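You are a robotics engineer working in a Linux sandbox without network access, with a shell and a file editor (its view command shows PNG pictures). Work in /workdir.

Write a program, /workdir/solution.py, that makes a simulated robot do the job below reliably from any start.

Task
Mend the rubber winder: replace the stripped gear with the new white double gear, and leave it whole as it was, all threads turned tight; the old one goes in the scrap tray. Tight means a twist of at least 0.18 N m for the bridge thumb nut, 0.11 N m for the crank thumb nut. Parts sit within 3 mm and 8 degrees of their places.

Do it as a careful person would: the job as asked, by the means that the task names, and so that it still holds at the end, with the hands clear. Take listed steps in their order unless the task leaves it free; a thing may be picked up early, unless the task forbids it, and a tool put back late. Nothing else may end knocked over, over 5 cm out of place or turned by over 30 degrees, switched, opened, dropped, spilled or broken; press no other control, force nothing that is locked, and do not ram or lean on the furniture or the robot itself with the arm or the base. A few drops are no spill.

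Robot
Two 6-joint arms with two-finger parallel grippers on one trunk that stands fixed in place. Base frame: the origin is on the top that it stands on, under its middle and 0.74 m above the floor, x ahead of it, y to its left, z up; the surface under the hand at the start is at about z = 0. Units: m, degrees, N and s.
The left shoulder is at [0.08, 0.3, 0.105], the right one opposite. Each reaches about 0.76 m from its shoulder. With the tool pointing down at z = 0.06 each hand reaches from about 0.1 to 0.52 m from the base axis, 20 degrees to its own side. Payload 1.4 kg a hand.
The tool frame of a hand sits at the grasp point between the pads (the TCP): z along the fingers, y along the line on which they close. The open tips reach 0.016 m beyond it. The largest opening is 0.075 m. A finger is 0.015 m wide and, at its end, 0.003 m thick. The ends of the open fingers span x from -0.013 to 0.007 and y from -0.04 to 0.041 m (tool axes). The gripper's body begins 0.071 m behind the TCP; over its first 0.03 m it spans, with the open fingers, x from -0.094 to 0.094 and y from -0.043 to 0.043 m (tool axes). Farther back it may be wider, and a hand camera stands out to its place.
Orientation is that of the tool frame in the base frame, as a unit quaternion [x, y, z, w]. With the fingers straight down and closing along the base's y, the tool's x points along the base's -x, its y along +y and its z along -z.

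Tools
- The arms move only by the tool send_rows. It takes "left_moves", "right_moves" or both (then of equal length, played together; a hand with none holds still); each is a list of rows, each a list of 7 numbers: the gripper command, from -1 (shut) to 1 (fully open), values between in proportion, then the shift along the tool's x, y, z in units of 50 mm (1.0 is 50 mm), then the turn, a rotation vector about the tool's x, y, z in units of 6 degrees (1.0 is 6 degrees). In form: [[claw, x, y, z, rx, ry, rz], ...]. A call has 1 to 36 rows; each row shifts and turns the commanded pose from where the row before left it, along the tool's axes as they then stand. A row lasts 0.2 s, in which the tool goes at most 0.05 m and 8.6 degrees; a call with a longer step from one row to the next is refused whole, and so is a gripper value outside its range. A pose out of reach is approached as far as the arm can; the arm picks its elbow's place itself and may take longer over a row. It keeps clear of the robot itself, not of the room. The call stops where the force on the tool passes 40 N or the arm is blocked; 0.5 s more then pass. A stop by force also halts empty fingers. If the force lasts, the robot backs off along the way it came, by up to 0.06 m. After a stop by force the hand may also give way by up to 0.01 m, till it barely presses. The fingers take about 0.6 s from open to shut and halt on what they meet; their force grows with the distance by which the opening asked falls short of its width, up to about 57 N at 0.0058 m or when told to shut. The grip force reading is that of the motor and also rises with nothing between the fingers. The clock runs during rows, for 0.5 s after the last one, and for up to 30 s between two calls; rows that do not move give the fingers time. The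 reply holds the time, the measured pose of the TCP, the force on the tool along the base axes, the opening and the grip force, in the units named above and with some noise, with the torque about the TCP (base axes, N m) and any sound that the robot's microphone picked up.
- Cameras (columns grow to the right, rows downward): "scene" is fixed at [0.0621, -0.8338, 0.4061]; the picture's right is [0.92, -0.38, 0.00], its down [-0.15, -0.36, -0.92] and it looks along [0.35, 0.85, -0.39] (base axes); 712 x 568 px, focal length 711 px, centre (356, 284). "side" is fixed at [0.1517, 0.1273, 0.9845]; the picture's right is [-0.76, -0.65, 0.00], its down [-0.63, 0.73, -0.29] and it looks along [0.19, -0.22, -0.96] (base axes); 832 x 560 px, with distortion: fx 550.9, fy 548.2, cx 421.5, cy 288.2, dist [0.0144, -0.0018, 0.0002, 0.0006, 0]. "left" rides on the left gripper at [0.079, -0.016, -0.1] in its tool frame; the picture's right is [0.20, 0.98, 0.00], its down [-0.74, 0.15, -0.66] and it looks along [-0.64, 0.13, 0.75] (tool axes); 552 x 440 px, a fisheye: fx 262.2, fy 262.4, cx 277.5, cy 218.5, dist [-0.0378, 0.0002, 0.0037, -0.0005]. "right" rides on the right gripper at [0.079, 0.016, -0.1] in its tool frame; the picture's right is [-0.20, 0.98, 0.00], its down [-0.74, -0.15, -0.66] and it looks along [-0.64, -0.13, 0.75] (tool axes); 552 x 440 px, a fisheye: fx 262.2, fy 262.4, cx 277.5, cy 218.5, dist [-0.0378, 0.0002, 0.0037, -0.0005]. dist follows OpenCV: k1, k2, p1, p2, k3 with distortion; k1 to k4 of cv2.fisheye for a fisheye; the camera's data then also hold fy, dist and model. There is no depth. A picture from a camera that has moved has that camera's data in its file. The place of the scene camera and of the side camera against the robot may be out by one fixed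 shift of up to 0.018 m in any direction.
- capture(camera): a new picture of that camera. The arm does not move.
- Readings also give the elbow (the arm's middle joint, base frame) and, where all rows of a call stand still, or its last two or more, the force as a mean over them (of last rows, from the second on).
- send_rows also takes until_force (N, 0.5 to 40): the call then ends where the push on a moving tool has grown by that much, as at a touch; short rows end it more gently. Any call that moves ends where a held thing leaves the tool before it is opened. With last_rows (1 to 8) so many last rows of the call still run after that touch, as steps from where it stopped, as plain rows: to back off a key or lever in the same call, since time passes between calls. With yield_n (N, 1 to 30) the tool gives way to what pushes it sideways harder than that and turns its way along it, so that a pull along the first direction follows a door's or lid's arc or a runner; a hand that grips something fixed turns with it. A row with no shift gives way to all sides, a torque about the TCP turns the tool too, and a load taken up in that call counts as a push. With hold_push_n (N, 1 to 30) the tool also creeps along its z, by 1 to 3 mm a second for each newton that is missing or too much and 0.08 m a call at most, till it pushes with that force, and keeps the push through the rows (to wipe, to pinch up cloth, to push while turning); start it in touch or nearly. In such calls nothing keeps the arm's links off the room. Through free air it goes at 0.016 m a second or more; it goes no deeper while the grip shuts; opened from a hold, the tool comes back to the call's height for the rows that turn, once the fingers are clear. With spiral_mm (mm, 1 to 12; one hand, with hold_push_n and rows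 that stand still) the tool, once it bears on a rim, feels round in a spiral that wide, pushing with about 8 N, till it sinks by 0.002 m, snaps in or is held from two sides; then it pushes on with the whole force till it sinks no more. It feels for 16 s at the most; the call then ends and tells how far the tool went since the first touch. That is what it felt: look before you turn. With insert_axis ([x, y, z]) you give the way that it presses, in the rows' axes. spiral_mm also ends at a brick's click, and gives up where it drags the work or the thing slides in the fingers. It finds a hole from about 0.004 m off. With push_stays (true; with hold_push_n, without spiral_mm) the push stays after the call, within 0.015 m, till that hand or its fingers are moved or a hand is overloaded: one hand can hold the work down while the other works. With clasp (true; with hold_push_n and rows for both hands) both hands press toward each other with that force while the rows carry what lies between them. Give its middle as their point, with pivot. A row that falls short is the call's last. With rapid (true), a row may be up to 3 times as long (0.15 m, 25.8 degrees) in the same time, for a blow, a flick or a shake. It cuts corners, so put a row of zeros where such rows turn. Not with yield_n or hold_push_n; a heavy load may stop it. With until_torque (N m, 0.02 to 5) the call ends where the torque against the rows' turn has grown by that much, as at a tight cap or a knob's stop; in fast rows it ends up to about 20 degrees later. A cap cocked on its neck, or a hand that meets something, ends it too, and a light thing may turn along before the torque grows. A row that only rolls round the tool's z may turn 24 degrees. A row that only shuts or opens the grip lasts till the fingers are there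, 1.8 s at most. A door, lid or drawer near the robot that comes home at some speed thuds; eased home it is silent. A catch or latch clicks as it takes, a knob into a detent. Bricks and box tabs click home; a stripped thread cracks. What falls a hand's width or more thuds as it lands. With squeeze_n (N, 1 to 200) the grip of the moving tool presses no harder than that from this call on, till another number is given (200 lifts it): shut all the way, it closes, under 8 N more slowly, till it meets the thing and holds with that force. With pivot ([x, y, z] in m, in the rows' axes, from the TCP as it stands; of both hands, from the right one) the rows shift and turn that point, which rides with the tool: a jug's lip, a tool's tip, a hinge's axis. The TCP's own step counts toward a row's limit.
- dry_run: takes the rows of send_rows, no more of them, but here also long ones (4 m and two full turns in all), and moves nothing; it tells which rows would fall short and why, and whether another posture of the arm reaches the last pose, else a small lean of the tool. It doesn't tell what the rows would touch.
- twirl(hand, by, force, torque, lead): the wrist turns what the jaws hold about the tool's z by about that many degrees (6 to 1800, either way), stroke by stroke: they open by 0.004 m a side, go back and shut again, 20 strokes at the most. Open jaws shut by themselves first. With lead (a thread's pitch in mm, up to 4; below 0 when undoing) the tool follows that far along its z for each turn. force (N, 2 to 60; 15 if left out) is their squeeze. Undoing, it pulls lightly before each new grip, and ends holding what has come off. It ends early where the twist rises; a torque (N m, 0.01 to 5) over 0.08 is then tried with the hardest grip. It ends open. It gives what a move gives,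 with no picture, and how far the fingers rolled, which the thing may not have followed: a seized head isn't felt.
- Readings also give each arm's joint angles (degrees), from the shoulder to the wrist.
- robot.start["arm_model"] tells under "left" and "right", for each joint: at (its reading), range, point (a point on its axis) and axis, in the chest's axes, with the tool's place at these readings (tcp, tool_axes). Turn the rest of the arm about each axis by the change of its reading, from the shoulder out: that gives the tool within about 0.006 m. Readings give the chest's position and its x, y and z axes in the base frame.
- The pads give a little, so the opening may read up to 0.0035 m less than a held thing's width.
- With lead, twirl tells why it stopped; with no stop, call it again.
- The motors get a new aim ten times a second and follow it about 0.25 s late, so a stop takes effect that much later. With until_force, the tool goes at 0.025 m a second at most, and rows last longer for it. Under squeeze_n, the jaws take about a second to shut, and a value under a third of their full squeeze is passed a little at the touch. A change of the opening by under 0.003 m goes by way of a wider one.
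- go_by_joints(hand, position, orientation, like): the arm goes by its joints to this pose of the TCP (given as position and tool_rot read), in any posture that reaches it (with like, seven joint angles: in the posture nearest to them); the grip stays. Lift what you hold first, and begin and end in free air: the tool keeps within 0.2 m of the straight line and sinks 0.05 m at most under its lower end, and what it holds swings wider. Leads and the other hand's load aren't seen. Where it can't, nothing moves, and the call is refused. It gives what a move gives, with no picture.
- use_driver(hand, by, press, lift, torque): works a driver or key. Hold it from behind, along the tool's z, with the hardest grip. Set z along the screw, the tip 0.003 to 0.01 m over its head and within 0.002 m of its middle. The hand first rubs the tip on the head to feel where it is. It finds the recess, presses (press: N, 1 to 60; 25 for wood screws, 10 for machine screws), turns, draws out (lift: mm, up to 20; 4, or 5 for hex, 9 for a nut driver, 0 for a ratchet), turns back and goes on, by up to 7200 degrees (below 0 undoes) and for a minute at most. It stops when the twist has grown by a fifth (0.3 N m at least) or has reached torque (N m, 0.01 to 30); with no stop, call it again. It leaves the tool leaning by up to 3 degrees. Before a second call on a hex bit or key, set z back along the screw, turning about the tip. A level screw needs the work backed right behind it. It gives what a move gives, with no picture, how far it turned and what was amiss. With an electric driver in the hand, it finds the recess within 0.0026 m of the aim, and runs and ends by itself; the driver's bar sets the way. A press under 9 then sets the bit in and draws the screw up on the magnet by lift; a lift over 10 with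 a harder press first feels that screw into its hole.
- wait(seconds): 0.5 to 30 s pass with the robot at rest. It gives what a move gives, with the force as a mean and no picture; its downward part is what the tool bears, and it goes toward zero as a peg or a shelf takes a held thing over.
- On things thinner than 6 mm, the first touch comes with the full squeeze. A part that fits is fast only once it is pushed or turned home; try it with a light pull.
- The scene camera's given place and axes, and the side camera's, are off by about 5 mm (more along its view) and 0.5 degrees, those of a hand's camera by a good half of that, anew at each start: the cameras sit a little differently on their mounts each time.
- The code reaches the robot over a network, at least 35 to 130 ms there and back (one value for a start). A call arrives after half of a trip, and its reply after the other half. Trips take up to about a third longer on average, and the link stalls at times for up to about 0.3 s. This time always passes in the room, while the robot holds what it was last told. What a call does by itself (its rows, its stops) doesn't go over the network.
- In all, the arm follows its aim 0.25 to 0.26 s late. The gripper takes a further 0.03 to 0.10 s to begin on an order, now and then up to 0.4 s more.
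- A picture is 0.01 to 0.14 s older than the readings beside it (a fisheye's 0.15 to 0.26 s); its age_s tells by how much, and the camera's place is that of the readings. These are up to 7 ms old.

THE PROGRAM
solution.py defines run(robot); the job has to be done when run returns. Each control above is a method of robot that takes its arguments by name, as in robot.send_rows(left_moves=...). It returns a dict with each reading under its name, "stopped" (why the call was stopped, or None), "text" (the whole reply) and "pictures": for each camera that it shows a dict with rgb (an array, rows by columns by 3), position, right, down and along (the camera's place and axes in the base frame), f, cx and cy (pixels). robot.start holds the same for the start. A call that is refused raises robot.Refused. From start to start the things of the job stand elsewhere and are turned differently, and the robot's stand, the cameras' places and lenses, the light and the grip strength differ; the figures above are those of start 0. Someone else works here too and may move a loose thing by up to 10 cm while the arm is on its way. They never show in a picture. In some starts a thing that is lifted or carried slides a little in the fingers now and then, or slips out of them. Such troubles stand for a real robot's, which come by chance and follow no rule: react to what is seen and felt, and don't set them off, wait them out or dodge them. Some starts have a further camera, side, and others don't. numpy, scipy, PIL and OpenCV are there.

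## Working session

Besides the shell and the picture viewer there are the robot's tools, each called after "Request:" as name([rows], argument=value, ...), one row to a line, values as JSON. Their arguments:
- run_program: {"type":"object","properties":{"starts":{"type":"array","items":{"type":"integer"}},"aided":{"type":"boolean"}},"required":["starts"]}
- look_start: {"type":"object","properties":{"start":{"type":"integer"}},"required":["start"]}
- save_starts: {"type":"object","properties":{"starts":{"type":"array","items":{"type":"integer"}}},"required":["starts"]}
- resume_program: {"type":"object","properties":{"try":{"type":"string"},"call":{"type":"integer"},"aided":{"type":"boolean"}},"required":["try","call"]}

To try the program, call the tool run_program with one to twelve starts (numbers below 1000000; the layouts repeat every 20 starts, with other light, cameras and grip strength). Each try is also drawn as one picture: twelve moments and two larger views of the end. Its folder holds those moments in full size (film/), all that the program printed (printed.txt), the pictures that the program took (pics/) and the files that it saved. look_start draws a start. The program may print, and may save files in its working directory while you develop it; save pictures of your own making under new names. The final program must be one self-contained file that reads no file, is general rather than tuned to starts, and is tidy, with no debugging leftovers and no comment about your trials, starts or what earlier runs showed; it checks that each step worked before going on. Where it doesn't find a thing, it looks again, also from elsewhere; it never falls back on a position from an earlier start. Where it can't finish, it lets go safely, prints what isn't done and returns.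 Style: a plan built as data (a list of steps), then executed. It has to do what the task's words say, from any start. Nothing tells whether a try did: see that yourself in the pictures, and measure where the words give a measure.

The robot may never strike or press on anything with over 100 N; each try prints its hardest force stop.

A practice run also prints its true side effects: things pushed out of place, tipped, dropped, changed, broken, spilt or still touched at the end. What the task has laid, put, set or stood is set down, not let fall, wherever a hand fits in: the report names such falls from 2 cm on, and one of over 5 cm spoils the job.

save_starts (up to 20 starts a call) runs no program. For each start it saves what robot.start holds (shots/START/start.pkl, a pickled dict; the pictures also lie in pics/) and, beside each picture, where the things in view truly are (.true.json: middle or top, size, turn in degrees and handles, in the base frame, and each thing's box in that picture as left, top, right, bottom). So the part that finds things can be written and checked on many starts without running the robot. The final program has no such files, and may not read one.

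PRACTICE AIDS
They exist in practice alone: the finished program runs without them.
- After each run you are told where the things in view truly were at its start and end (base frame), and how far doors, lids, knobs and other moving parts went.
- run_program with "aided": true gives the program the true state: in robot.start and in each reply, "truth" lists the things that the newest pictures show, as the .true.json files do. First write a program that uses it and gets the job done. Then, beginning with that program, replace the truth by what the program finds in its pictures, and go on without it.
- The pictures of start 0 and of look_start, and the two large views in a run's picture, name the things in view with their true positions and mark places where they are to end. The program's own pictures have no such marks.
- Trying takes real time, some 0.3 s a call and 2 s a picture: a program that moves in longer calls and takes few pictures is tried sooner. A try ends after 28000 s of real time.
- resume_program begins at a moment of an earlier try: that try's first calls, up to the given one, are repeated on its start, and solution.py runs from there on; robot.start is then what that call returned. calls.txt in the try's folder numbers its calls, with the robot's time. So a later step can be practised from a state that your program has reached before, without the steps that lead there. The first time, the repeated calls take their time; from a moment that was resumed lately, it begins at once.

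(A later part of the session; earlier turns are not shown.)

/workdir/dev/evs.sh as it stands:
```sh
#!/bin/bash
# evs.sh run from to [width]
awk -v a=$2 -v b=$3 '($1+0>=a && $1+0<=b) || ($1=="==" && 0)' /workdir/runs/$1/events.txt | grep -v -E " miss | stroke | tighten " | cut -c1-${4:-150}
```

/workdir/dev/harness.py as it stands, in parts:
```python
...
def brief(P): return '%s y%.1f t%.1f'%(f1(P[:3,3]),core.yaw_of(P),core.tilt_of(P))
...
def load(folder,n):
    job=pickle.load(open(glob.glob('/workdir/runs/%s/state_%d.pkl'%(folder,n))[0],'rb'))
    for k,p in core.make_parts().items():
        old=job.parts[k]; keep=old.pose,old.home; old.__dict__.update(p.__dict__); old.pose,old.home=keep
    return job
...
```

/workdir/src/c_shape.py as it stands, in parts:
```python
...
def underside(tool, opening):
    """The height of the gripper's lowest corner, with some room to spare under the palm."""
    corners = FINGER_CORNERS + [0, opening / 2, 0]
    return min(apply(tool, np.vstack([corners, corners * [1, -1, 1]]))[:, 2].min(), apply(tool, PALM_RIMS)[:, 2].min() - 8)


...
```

```bash
cd /workdir; n=$(grep "TEST DROP" runs/020_start8/events.txt | tail -1 | cut -d' ' -f1); dev/evs.sh 020_start8 $((n)) $((n+40)) 125 | grep -v -E "match (frame|crank|left|right|new)" | head -12; m=$(grep -m1 missed runs/020_start8/events.txt | cut -d' ' -f1); cd dev; python - <<E
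from harness import *
from core import *
L=pickle.load(open('/workdir/runs/020_start8/log.pkl','rb'))
for k in [e['n'] for e in L if e['kind']=='say' and 'missed' in e['text']][:3]:
  for e in L:
    if e['kind']=='send' and k-1<=e['n']<=k: print(e['n'],brief(e['pose']),'tip z %.1f'%underside(e['pose'],e['opening']),e['F'],e['opening'])
E
cd ..; echo; n=$(grep "TEST DROP" runs/020_start13/events.txt | tail -1 | cut -d' ' -f1); dev/evs.sh 020_start13 $((n)) 999 125 | grep -v -E "match (frame|left|right|old|new|bridge)" | head -24; for s in 3 6 7 12 13 15; do grep -A12 -E "TEST DROP|slipped" runs/020_start$s/events.txt | grep -E "INSPECT|slipped|match" | grep -A1 -E "INSPECT" | grep match | cut -c1-100 | head -3 | sed "s/^/S$s /"; done
```

```text
219 TEST DROP bridge
219 TROUBLE the bridge has slipped out
224 INSPECT bridge [  80.   -120.     11.48] of [((0.26), (80.0), (-120.0), (11.0)), ((0.25), (82.0), (-122.0), (11.0)), ((0.
230 match bridge [71.4 -69.4 14.8] y8.0 t11.3 s0.97 c1.0 T[72 -70 14.5] y8 t11
232 match bridge [71.3 -69.3 14.8] y8.0 t11.3 s0.97 c1.0 T[72 -70 14.5] y8 t11
237 match bridge [71.3 -69.4 14.8] y8.0 t11.3 s0.96 c1.0 T[72 -70 14.5] y8 t11
239 TROUBLE the jaws missed the bridge
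242 WINDER [-0.62 -0.73] 0.65
244 WINDER [-0.14 -0.68] 0.25
244 INSPECT bridge [  76.   -114.     11.47] of [((0.23), (76.0), (-114.0), (11.0)), ((0.22), (76.0), (-114.0), (11.0)), ((0.
250 match bridge [74.2 -59.9 9.0] y1.3 t0.0 s0.99 c1.0 T[74 -60 9.5] y1 t0
252 match bridge [74.1 -59.9 9.0] y1.3 t0.0 s0.98 c1.0 T[74 -60 9.5] y1 t0
238 [74.6 -69.5 34.2] y7.9 t177.7 tip z 17.7 [-3.5, -1.5, 4.3] 49.9
239 [75.2 -70.1 35.4] y8.0 t177.9 tip z 20.0 [-2.6, -0.2, -0.2] 0.0
253 [74.3 -59.6 29.8] y11.3 t179.3 tip z 14.3 [-3.3, -1.0, 1.5] 49.8
254 [74.4 -59.4 30.4] y11.5 t179.3 tip z 15.1 [-0.4, -0.5, -0.1] 0.0
268 [73.6 -59.4 29.5] y11.1 t179.2 tip z 13.9 [-2.9, -0.6, 3.3] 49.8
269 [73.9 -60.1 30.1] y11.1 t179.3 tip z 14.8 [-1.9, -0.2, -0.1] 0.0

720 TEST DROP crank
720 TROUBLE the crank has slipped out
723 match drive gear [-0.0 -29.9 53.0] y0.6 t0.3 s0.49 c0.92 T[0 -30 53.0] y0 t0
727 INSPECT crank [ -6. 208.  21.] of [((0.13), (-6.0), (208.0), (21.0)), ((0.12), (-10.0), (206.0), (21.0)), ((0.11), (-30.0
733 match crank [0.3 218.7 25.9] y34.7 t88.3 s0.31 c1.0 T[-36 152 2.5] y-25 t21
733 INSPECT crank [-30.24   0.54  29.7 ] of [((0.11), (-30.0), (1.0), (30.0)), ((0.11), (58.0), (326.0), (21.0)), ((0.1), (-1
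739 match crank [-26.2 8.6 66.7] y-178.2 t157.6 s0.44 c1.0 T[-36 152 2.5] y-25 t21
S3 72 match crank nut [-99.0 27.0 20.2] y-135.0 t89.4 s0.79 c1.0 T[-94 32 13.0] y-135 t90
S3 287 match spacer [-35.1 -68.6 43.3] y13.0 t67.9 s0.22 c1.0 T[-59 14 9.0] y-19 t0
S3 293 match spacer [-2.5 -142.7 26.5] y-172.8 t77.7 s0.38 c1.0 T[-59 14 9.0] y-19 t0
S6 89 match crank [-28.8 174.2 19.7] y0.3 t13.2 s0.63 c1.0 T[-29 178 13.5] y0 t13
S7 143 match left nut [138.9 -131.7 9.0] y-28.2 t0.0 s0.95 c1.0 T[139 -132 9.0] y86 t0
S7 270 match drive gear [24.7 -221.6 9.0] y166.3 t0.0 s0.67 c1.0 T[25 -221 9.0] y-14 t0
S12 294 match new gear [6.7 9.7 80.7] y132.5 t61.4 s0.45 c0.97 T[15 9 75.0] y160 t61
S12 447 match right nut [-18.1 -58.5 86.6] y94.3 t92.2 s0.35 c0.0 T[107 -88 9.0] y-132 t180
S12 454 match right nut [107.2 -88.3 22.9] y55.9 t179.1 s0.85 c1.0 T[107 -88 9.0] y-132 t180
S13 250 match spacer [-34.3 -67.9 44.4] y134.6 t71.2 s0.32 c1.0 T[-85 39 9.0] y-28 t0
S13 257 match spacer [-35.7 38.3 44.5] y26.3 t69.2 s0.31 c1.0 T[-85 39 9.0] y-28 t0
S13 267 match spacer [-30.1 -2.4 46.9] y22.6 t64.6 s0.00 c1.0 T[-85 39 9.0] y-28 t0
S15 417 match right nut [60.0 -137.7 9.0] y-149.2 t0.0 s0.94 c1.0 T[60 -138 9.0] y122 t0
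```

```bash
cd /workdir; ls; wc -l src/*.py; ls dev runs | head -100
```

```text
dev
pics
runs
shots
solution.py
src
src_017
start0
  147 src/a_base.py
  205 src/b_view.py
  251 src/c_shape.py
  266 src/d_hand.py
   81 src/e_part.py
  200 src/f_bench.py
  193 src/g_handling.py
  293 src/h_job.py
 1636 total
dev:
S3.pkl
S6_0.pkl
S6_3.pkl
S6_6.pkl
__pycache__
data.py
ed.py
edge.py
evs.sh
explore.py
harness.py
kin.py
lg.py
m1.py
m2.py
m3.py
mock.py
mont.py
mot.py
orth.py
ov.py
plot.py
rings.py
show.py
slides.py
t1.py
t10.py
t11.py
t12.py
t13.py
t14.py
t15.py
t16.py
t17.py
t18.py
t19.py
t2.py
t20.py
t21.py
t22.py
t23.py
t24.py
t25.py
t26.py
t27.py
t28.py
t3.py
t30.py
t31.py
t4.py
t5.py
t6.py
t7.py
t8.py
t9.py
tg.py
views1.py
vis.py

runs:
002_start0
003_start0
004_start0
005_start1
005_start2
005_start3
006_start0
006_start3
006_start6
007_start0
008_start0
009_start0
010_start0
010_start3
011_start0
012_start0
013_start0
014_start0
015_start0
016_start0
016_start1
016_start14
016_start2
017_start14
017_start15
017_start2
017_start3
017_start4
017_start5
017_start6
017_start9
018_start4
019_start0
019_start1
019_start11
019_start13
019_start15
019_start19
019_start2
```

```bash
cd /workdir; cat src/a_base.py src/d_hand.py
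```

```text
from contextlib import suppress
from functools import cached_property
from itertools import product

import cv2
import numpy as np
from scipy import ndimage
from scipy.spatial import ConvexHull
from scipy.spatial.transform import Rotation

# Lengths are in millimetres. Places are given in the winder's frame: its origin lies on the table
# under the middle of the winder, z points up and y runs along the winder toward the scrap tray.
MAT_Z = 9.0
GRID_STEP = 20.0
GRID_ORIGIN = np.array([9.8, -0.3])
MAT_POINTS = np.array([[x, y, MAT_Z] for x in range(-130, 211, 10) for y in range(-420, 421, 10)])
UP = np.array([0.0, 0.0, 1.0])
SWING, SHOULDER, ELBOW, PITCH, YAW, ROLL = range(6)


class Trouble(Exception):
    """A step did not work, and trying again did not help."""


# ---------------------------------------------------------------- poses

def turn(vector):
    return Rotation.from_rotvec(vector).as_matrix()


def turn_vector(matrix):
    return Rotation.from_matrix(matrix).as_rotvec()


def frame(rotation, place):
    pose = np.eye(4)
    pose[:3, :3], pose[:3, 3] = rotation, place
    return pose


def inverse(pose):
    return frame(pose[:3, :3].T, -pose[:3, :3].T @ pose[:3, 3])


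def apply(pose, points):
    return np.asarray(points, float) @ pose[:3, :3].T + pose[:3, 3]


def at(x, y, z, yaw=0.0):
    """An upright pose."""
    return frame(turn(UP * np.radians(yaw)), [x, y, z])


def raised(pose, height):
    return at(0, 0, height) @ pose


def shifted(pose, about, amounts):
    """The pose after three shifts along and three turns (degrees) about the axes of `about`."""
    amounts = np.asarray(amounts, float)
    steps = np.zeros(amounts.shape[:-1] + (4, 4)) + np.eye(4)
    steps[..., :3, :3], steps[..., :3, 3] = turn(np.radians(amounts[..., 3:])), amounts[..., :3]
    return about @ steps @ inverse(about) @ pose


def tool_at(x, y, z, yaw=0.0, lean=0.0):
    """A tool pose: the fingers point down and lean away from the camera by `lean`."""
    return at(x, y, z, yaw) @ frame(turn([0, np.radians(180 - lean), 0]), [0, 0, 0])


def yaw_of(pose):
    return np.degrees(np.arctan2(-pose[0, 1], pose[1, 1]))


def tilt_of(pose):
    """The angle between a pose's z and straight up."""
    return np.degrees(np.arccos(np.clip(pose[2, 2], -1, 1)))


def wrap(angle, period=360.0):
    return (angle + period / 2) % period - period / 2


def gap(a, b):
    """The shift and the rotation vector that lead from pose a to pose b."""
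    return np.r_[b[:3, 3] - a[:3, 3], turn_vector(b[:3, :3] @ a[:3, :3].T)]


def moved(pose, step):
    return frame(turn(step[3:]) @ pose[:3, :3], pose[:3, 3] + step[:3])


def between(a, b, share):
    """A pose on the way from a to b that never turns through a yaw of 180 degrees."""
    yaws = yaw_of(a), yaw_of(b)
    first, last = (at(0, 0, 0, -yaw)[:3, :3] @ pose[:3, :3] for yaw, pose in zip(yaws, (a, b)))
    tilt = frame(turn(share * turn_vector(last @ first.T)) @ first, [0, 0, 0])
    return at(*a[:3, 3] + share * (b - a)[:3, 3], yaws[0] + share * (yaws[1] - yaws[0])) @ tilt


class Chain:
    """The kinematics of one arm, in the robot's base frame."""
    JOINTS = [0, 1, 3, 4, 5, 6]

    def __init__(self, start, side):
        model = start["arm_model"][side]
        chest = np.array(start["chest position"]) * 1e3
        self.home = np.radians(model["at"])[self.JOINTS]
        self.low, self.high = np.radians(model["range"])[self.JOINTS].T
        self.points = np.array(model["point"])[self.JOINTS] * 1e3 + chest
        axes = np.array(model["axis"])[self.JOINTS]
        self.axes = axes / np.linalg.norm(axes, axis=1, keepdims=True)
        self.cross = np.array([np.cross(np.eye(3), axis) for axis in self.axes])
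        self.tool = frame(Rotation.from_matrix(np.array(model["tool_axes"]).T).as_matrix(),
                          np.array(model["tcp"]) * 1e3 + chest)

    def forward(self, joints):
        """The tool's pose, and how it changes with each joint."""
        rotation, place, axes, points = np.eye(3), np.zeros(3), [], []
        for axis, cross, point, angle in zip(self.axes, self.cross, self.points, joints - self.home):
            axes.append(rotation @ axis)
            points.append(rotation @ point + place)
            rotation = rotation @ (np.eye(3) + np.sin(angle) * cross + (1 - np.cos(angle)) * cross @ cross)
            place = points[-1] - rotation @ point
        pose = frame(rotation, place) @ self.tool
        return pose, np.vstack([np.cross(axes, pose[:3, 3] - points).T, np.transpose(axes)])

    def solve(self, goal, joints, pitch_limit=np.inf):
        """The joint angles for a tool pose, nearest to the given ones. Where the wrist would bend
        beyond `pitch_limit`, the tool leans instead; other limits are not heeded."""
        scale = np.array([1, 1, 1, 200, 200, 200.0])
        for _ in range(80):
            pose, slope = self.forward(joints)
            miss, slope = gap(pose, goal) * scale, slope * scale[:, None]
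            step = np.linalg.solve(slope.T @ slope + np.eye(6), slope.T @ miss)
            room = pitch_limit - joints[PITCH]
            if step[PITCH] > room:
                miss = miss - slope[:, PITCH] * room
                slope[:3, PITCH] = 0
                step = np.linalg.solve(slope.T @ slope + np.eye(6), slope.T @ miss)
                step[PITCH] = room
            if np.abs(step).max() < 2e-5:
                return joints
            joints = joints + step * min(1.0, 0.3 / np.abs(step).max())
        raise Trouble("a place is out of reach")


# ---------------------------------------------------------------- hands

class Hand:
    """One arm with its camera. The readings are some degrees off, so the hand learns from each
    picture of the mat where it truly is; and its joints drag, so each is led ahead of its goal."""
    RUN_UP = np.radians([1.2, 2.8, 1.5, 1.6, 1.6, 1.6])
    SLUGGISH = np.array([0, 0, 0, 0.45, 0.45, 0.45])

    def __init__(self, robot, side):
        self.robot, self.side = robot, side
        self.chain = Chain(robot.start, side)
        self.take(robot.start)
        self.aim = self.reported
        self.claw = 1.0
        self.mount = inverse(self.reported) @ View(robot.start["pictures"][side]).reported
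        self.base = np.eye(4)
        self.offsets = np.zeros(6)
        self.fixes = []
        self.drag = np.radians([0.25, 0.95, 0.7, 0.55, 0.6, 0.6])
        self.sag = np.zeros(6)
        self.load, self.grasp, self.width = None, np.eye(4), 0.0

    def take(self, reply):
        def reading(name):
            return np.array(reply[f"{self.side}_{name}"])

        self.reply = reply
        self.reported = frame(Rotation.from_quat(reading("tool_rot")).as_matrix(), reading("position") * 1e3)
        self.joints = self.chain.solve(self.reported, np.radians(reading("joint angles"))[Chain.JOINTS])
        self.opening = float(reading("opening")) * 1e3
        self.twist = float(reading("wrist_torque") @ self.reported[:3, 2])

    def pose_at(self, joints):
        return self.base @ self.chain.forward(joints + self.offsets)[0]

    @property
    def pose(self):
        return self.pose_at(self.joints)

    @property
    def held(self):
        """The pose of the part in the jaws."""
        return self.pose @ self.grasp

    @property
    def foot(self):
        return apply(self.base, self.chain.points[SWING])

    def bearing(self, place):
        """The yaw at which the camera is on the shoulder's side, and the distance from the shoulder."""
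        x, y = place[:2] - self.foot[:2]
        return np.degrees(np.arctan2(y, x)), np.hypot(x, y)

    def gripper(self, tool, opening):
        mirror = [1, np.sign(self.mount[1, 3]), 1, 1]
        return fingers(tool, opening) + [placed(piece.faces * mirror, tool) for piece in PALM]

    def bodies(self, tool):
        """The gripper and what it holds, as convex bodies."""
        held = self.load.shape.bodies(tool @ self.grasp) if self.load else []
        return held + self.gripper(tool, max(self.opening, 37.5 * (self.claw + 1)))

    def resting_joints(self, tool):
        """Joint angles from which those for a pose are easily found."""
        bearing = self.bearing(tool[:3, 3])[0]
        return np.radians([bearing, 20, 90, 70, 90, wrap(bearing - yaw_of(tool))])

    def joints_for(self, goal, near):
        """The readings at which the tool is at `goal`, leaning outward if the wrist bends no farther."""
        limit = self.chain.high[PITCH] - np.radians(1.8) + self.offsets[PITCH]
        near = self.chain.solve(inverse(self.base) @ goal, near + self.offsets, limit) - self.offsets
        margin = np.radians(1.0)
        if (near < self.chain.low + margin).any() or (near > self.chain.high - margin).any():
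            raise Trouble("a place is out of reach")
        return near

    def reaches(self, tool):
        """Whether the hand can take a pose with its wrist not at its limit."""
        try:
            return self.joints_for(tool, self.resting_joints(tool))[PITCH] < self.chain.high[PITCH] - np.radians(4)
        except Trouble:
            return False

    def line(self, start, goal, step=30.0):
        """Joint angles, row by row, along a straight line from the angles `start` to a pose."""
        first = self.pose_at(start)
        way = gap(first, goal)
        count = int(np.ceil(max(np.linalg.norm(way[:3]) / step, np.degrees(np.linalg.norm(way[3:])) / 7, 1)))
        path = [start]
        for k in range(1, count + 1):
            path.append(self.joints_for(moved(first, way * k / count), path[-1]))
        return path[1:]

    def rows_to(self, aims, rapid=False):
        rows, longest = [], np.array([48, np.radians(8.4)]) * (3 if rapid else 1)
        for aim in aims:
            way = gap(self.aim, aim)
            count = max(1, int(np.ceil((np.linalg.norm(way.reshape(2, 3), axis=1) / longest).max())))
            for _ in range(count):
                step = np.r_[way[:3] @ self.aim[:3, :3] / 50, np.degrees(way[3:] @ self.aim[:3, :3]) / 6] / count
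                rows.append([self.claw, *step])
                self.aim = moved(self.aim, way / count)
        return rows

    def rows_along(self, path, rapid=False):
        """Rows that follow joint angles, each joint led by its drag and the wrist by its sluggishness."""
        aims, trailing = [], self.joints
        self.sense = np.zeros(6)
        for joints, coming in zip(path, path[1:] + path[-1:]):
            joints = joints + self.SLUGGISH * (coming - joints)
            under_way = np.abs(joints - trailing) > np.radians(0.08)
            self.sense = np.where(under_way, np.sign(joints - trailing), self.sense)
            trailing = np.where(under_way, joints, trailing)
            aims.append(self.chain.forward(joints + self.sag + self.sense * self.drag)[0])
        return self.rows_to(aims + aims[-1:], rapid)

    def jaw_rows(self, opening):
        self.claw = float(np.clip(opening / 37.5 - 1, -1, 1))
        return [[self.claw, 0, 0, 0, 0, 0, 0]]

    def send(self, rows, **options):
        rows = [[float(number) for number in row] for row in rows]
        for first in range(0, len(rows), 36):
            self.take(self.robot.send_rows(**{f"{self.side}_moves": rows[first:first + 36]}, **options))
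            self.note("send")
            if self.reply["stopped"]:
                self.aim = self.reported
            if self.load and self.opening < self.width - 7:
                part, self.load = self.load, None
                part.pose, part.lost = self.held, True
                raise Trouble(f"the {part.name} has slipped out")
            if self.reply["stopped"]:
                raise Trouble(f"the {self.side} arm was stopped: {self.reply['stopped']}")

    def drive(self, path, learn=False):
        """Follows joint angles; in free air, what the joints fall short by is kept for the next time."""
        self.send(self.rows_along(path))
        self.note("drive", path=path, learn=learn, sense=self.sense, sag=self.sag.copy())
        if learn:
            short = np.clip(path[-1] - self.joints, -0.015, 0.015) * (self.sense != 0)
            self.sag = np.clip(self.sag + 0.35 * short, -0.045, 0.045)

    def go(self, *goals, step=30.0):
        path = [self.joints]
        for goal in goals:
            path += self.line(path[-1], goal, step)
        self.drive(path[1:])

    def run_up(self, joints, which):
        """A short run that ends at `joints`: a joint that sticks cannot make a tiny step."""
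        return [joints - self.RUN_UP * which * share for share in (1, 1, 0.7, 0.4, 0.17, 0)]

    def lifted(self, joints, height):
        """The joint angles with the shoulder alone turned to lift the tool by `height`."""
        rate = self.chain.forward(joints + self.offsets)[1][2, SHOULDER]
        return joints + np.eye(6)[SHOULDER] * height / rate

    def hover(self, goal, height, *via):
        """Goes by the poses `via` to where lowering the shoulder by `height` leads to `goal`."""
        path = [self.joints]
        for pose in via:
            path += self.line(path[-1], pose)
        last = self.run_up(self.lifted(self.joints_for(goal, path[-1]), height), 1)
        self.drive(path[1:] + self.line(path[-1], self.pose_at(last[0])) + last[1:], learn=True)

    def solve_partly(self, goal, point, joints, free):
        """Turns only the joints `free` to bring a point in tool axes to its place at `goal`: with the
        shoulder alone to its height; with the wrist too, to the place itself and to the goal's heading."""
        wanted = [2] if len(free) == 1 else [0, 1, 2, 5]
        goal, joints = inverse(self.base) @ goal @ at(*point), joints.copy()
        for _ in range(4):
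            pose, slope = self.chain.forward(joints + self.offsets)
            slope[:3] += np.cross(slope[3:].T, pose[:3, :3] @ point).T
            joints[free] += np.linalg.solve(slope[np.ix_(wanted, free)], gap(pose @ at(*point), goal)[wanted])
        return joints

    def line_up(self, goal, point, height, slack, heading_slack=1.5):
        """Brings the hand to where the shoulder alone lowers `point` (in tool axes) to its place at
        `goal`. True if it was there already, within `slack` each way and `heading_slack`."""
        for attempt in range(5):
            end = self.joints_for(goal, self.joints)
            off = np.abs(self.lifted(end, height) - self.joints) > np.radians([0.6, 0.7, 1.0, 99, 99, 99]) * (0.5 + slack)
            end[:3] = np.where(off, end, self.joints)[:3]
            end = self.solve_partly(goal, point, end, [SHOULDER, PITCH, YAW, ROLL])
            if end[PITCH] > self.chain.high[PITCH] - np.radians(0.8):
                end, off[:3] = self.joints_for(goal, self.joints), True
            end = self.lifted(end, height)
            allowed = [slack / 240, slack / 190, min(np.radians(heading_slack), slack / 60)]
            off[3:] = np.abs(end - self.joints)[3:] > allowed
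            self.note("miss", miss=gap(self.pose_at(self.solve_partly(goal, point, self.joints, [1])) @ at(*point), goal @ at(*point)), off=off)
            if not off.any():
                return attempt == 0
            self.drive(self.run_up(np.where(off, end, self.joints), off), learn=True)
        return False

    def lower(self, goal, point, beyond=0.0):
        """Lowers the shoulder alone, so that friction keeps the other joints lined up."""
        end = self.solve_partly(goal, point, self.joints, [SHOULDER])
        if np.linalg.norm(apply(self.pose_at(end), point) - apply(goal, point)) > 5:
            raise Trouble(f"the {self.side} hand does not get to its place")
        end = self.solve_partly(raised(goal, -beyond), point, end, [SHOULDER])
        count = int(np.clip(np.degrees(np.abs(end - self.joints).max()) / 0.5, 3, 10))
        self.drive([self.joints + (end - self.joints) * k / count for k in range(1, count + 1)], learn=not beyond)

    def stir(self, pose, radius, rock):
        """Leads the held part once round `pose` by the wrist, rocking it to and fro by `rock` degrees."""
        angles = np.linspace(0, 2 * np.pi, 12)
        poses = [at(radius * np.cos(angle), radius * np.sin(angle), 0) @ pose @ at(0, 0, 0, rock * np.sin(angle))
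                 for angle in angles]
        self.drive([self.solve_partly(each @ inverse(self.grasp), self.grasp[:3, 3], self.joints, [SHOULDER, PITCH, YAW, ROLL])
                    for each in poses])

    def grip(self, opening=None, squeeze=None):
        """Eases the arm where it stands and sets the jaws; with no opening, they shut."""
        rows = self.rows_along([self.joints])[:-1] + self.jaw_rows(opening or 0.0) * 2
        self.send(rows, **({"squeeze_n": squeeze} if squeeze else {}))

    def swing_rows(self, place, start, end, speed=80.0):
        """Rows that turn the upright tool about its z, from one yaw to another, as it moves to `place`."""
        first, count = self.pose[:3, 3], int(np.ceil(abs(end - start) / (0.2 * speed))) + 1
        shares = np.arange(1, count + 1) / count
        path = [self.joints]
        for share in shares - np.sin(2 * np.pi * shares) / (4 * np.pi):
            goal = tool_at(*first + (place - first) * min(1.0, 3 * share), start + (end - start) * share)
            path.append(self.joints_for(goal, path[-1]))
        return self.rows_along(path[1:], rapid=True)

    def picture(self):
        view = View(self.robot.capture(camera=self.side)["pictures"][self.side])
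        view.pose = self.pose @ self.mount
        return view

    def look(self):
        """Takes a picture and learns from the mat in it where the hand is."""
        view = self.picture()
        pose = view.fit_to_mat(view.pose, inverse(self.mount)[:3, 3])
        self.note("look", view=view, fit=pose)
        view.placed = pose is not None and abs(pose[2, 3] - view.pose[2, 3]) < 18
        if view.placed:
            view.pose = pose
            self.fixes.append((self.joints, pose))
            self.calibrate()
        view.fingers = fingers(self.pose, self.opening)
        return view

    def calibrate(self):
        """Fits the arm's base and joint offsets to all pictures, then the offsets to the newest."""
        tools = [(joints, pose @ inverse(self.mount)) for joints, pose in self.fixes[-60:]]
        scale = np.array([1, 1, 1, 200, 200, 200.0])
        for _ in range(2):
            slopes, misses = [], []
            for joints, tool in tools:
                pose, slope = self.chain.forward(joints + self.offsets)
                slopes.append(np.hstack([np.eye(6)[:, :3], slope]) * scale[:, None])
                misses.append(gap(pose, inverse(self.base) @ tool) * scale)
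            slopes.append(np.eye(9)[3:] * 30)
            misses.append(-self.offsets * 30)
            step = np.linalg.lstsq(np.vstack(slopes), np.concatenate(misses), rcond=None)[0]
            self.base, self.offsets = self.base @ at(*step[:3]), self.offsets + step[3:]
        joints, tool = tools[-1]
        self.offsets = self.chain.solve(inverse(self.base) @ tool, joints + self.offsets) - joints

    def note(self, *args, **data):
        pass
```

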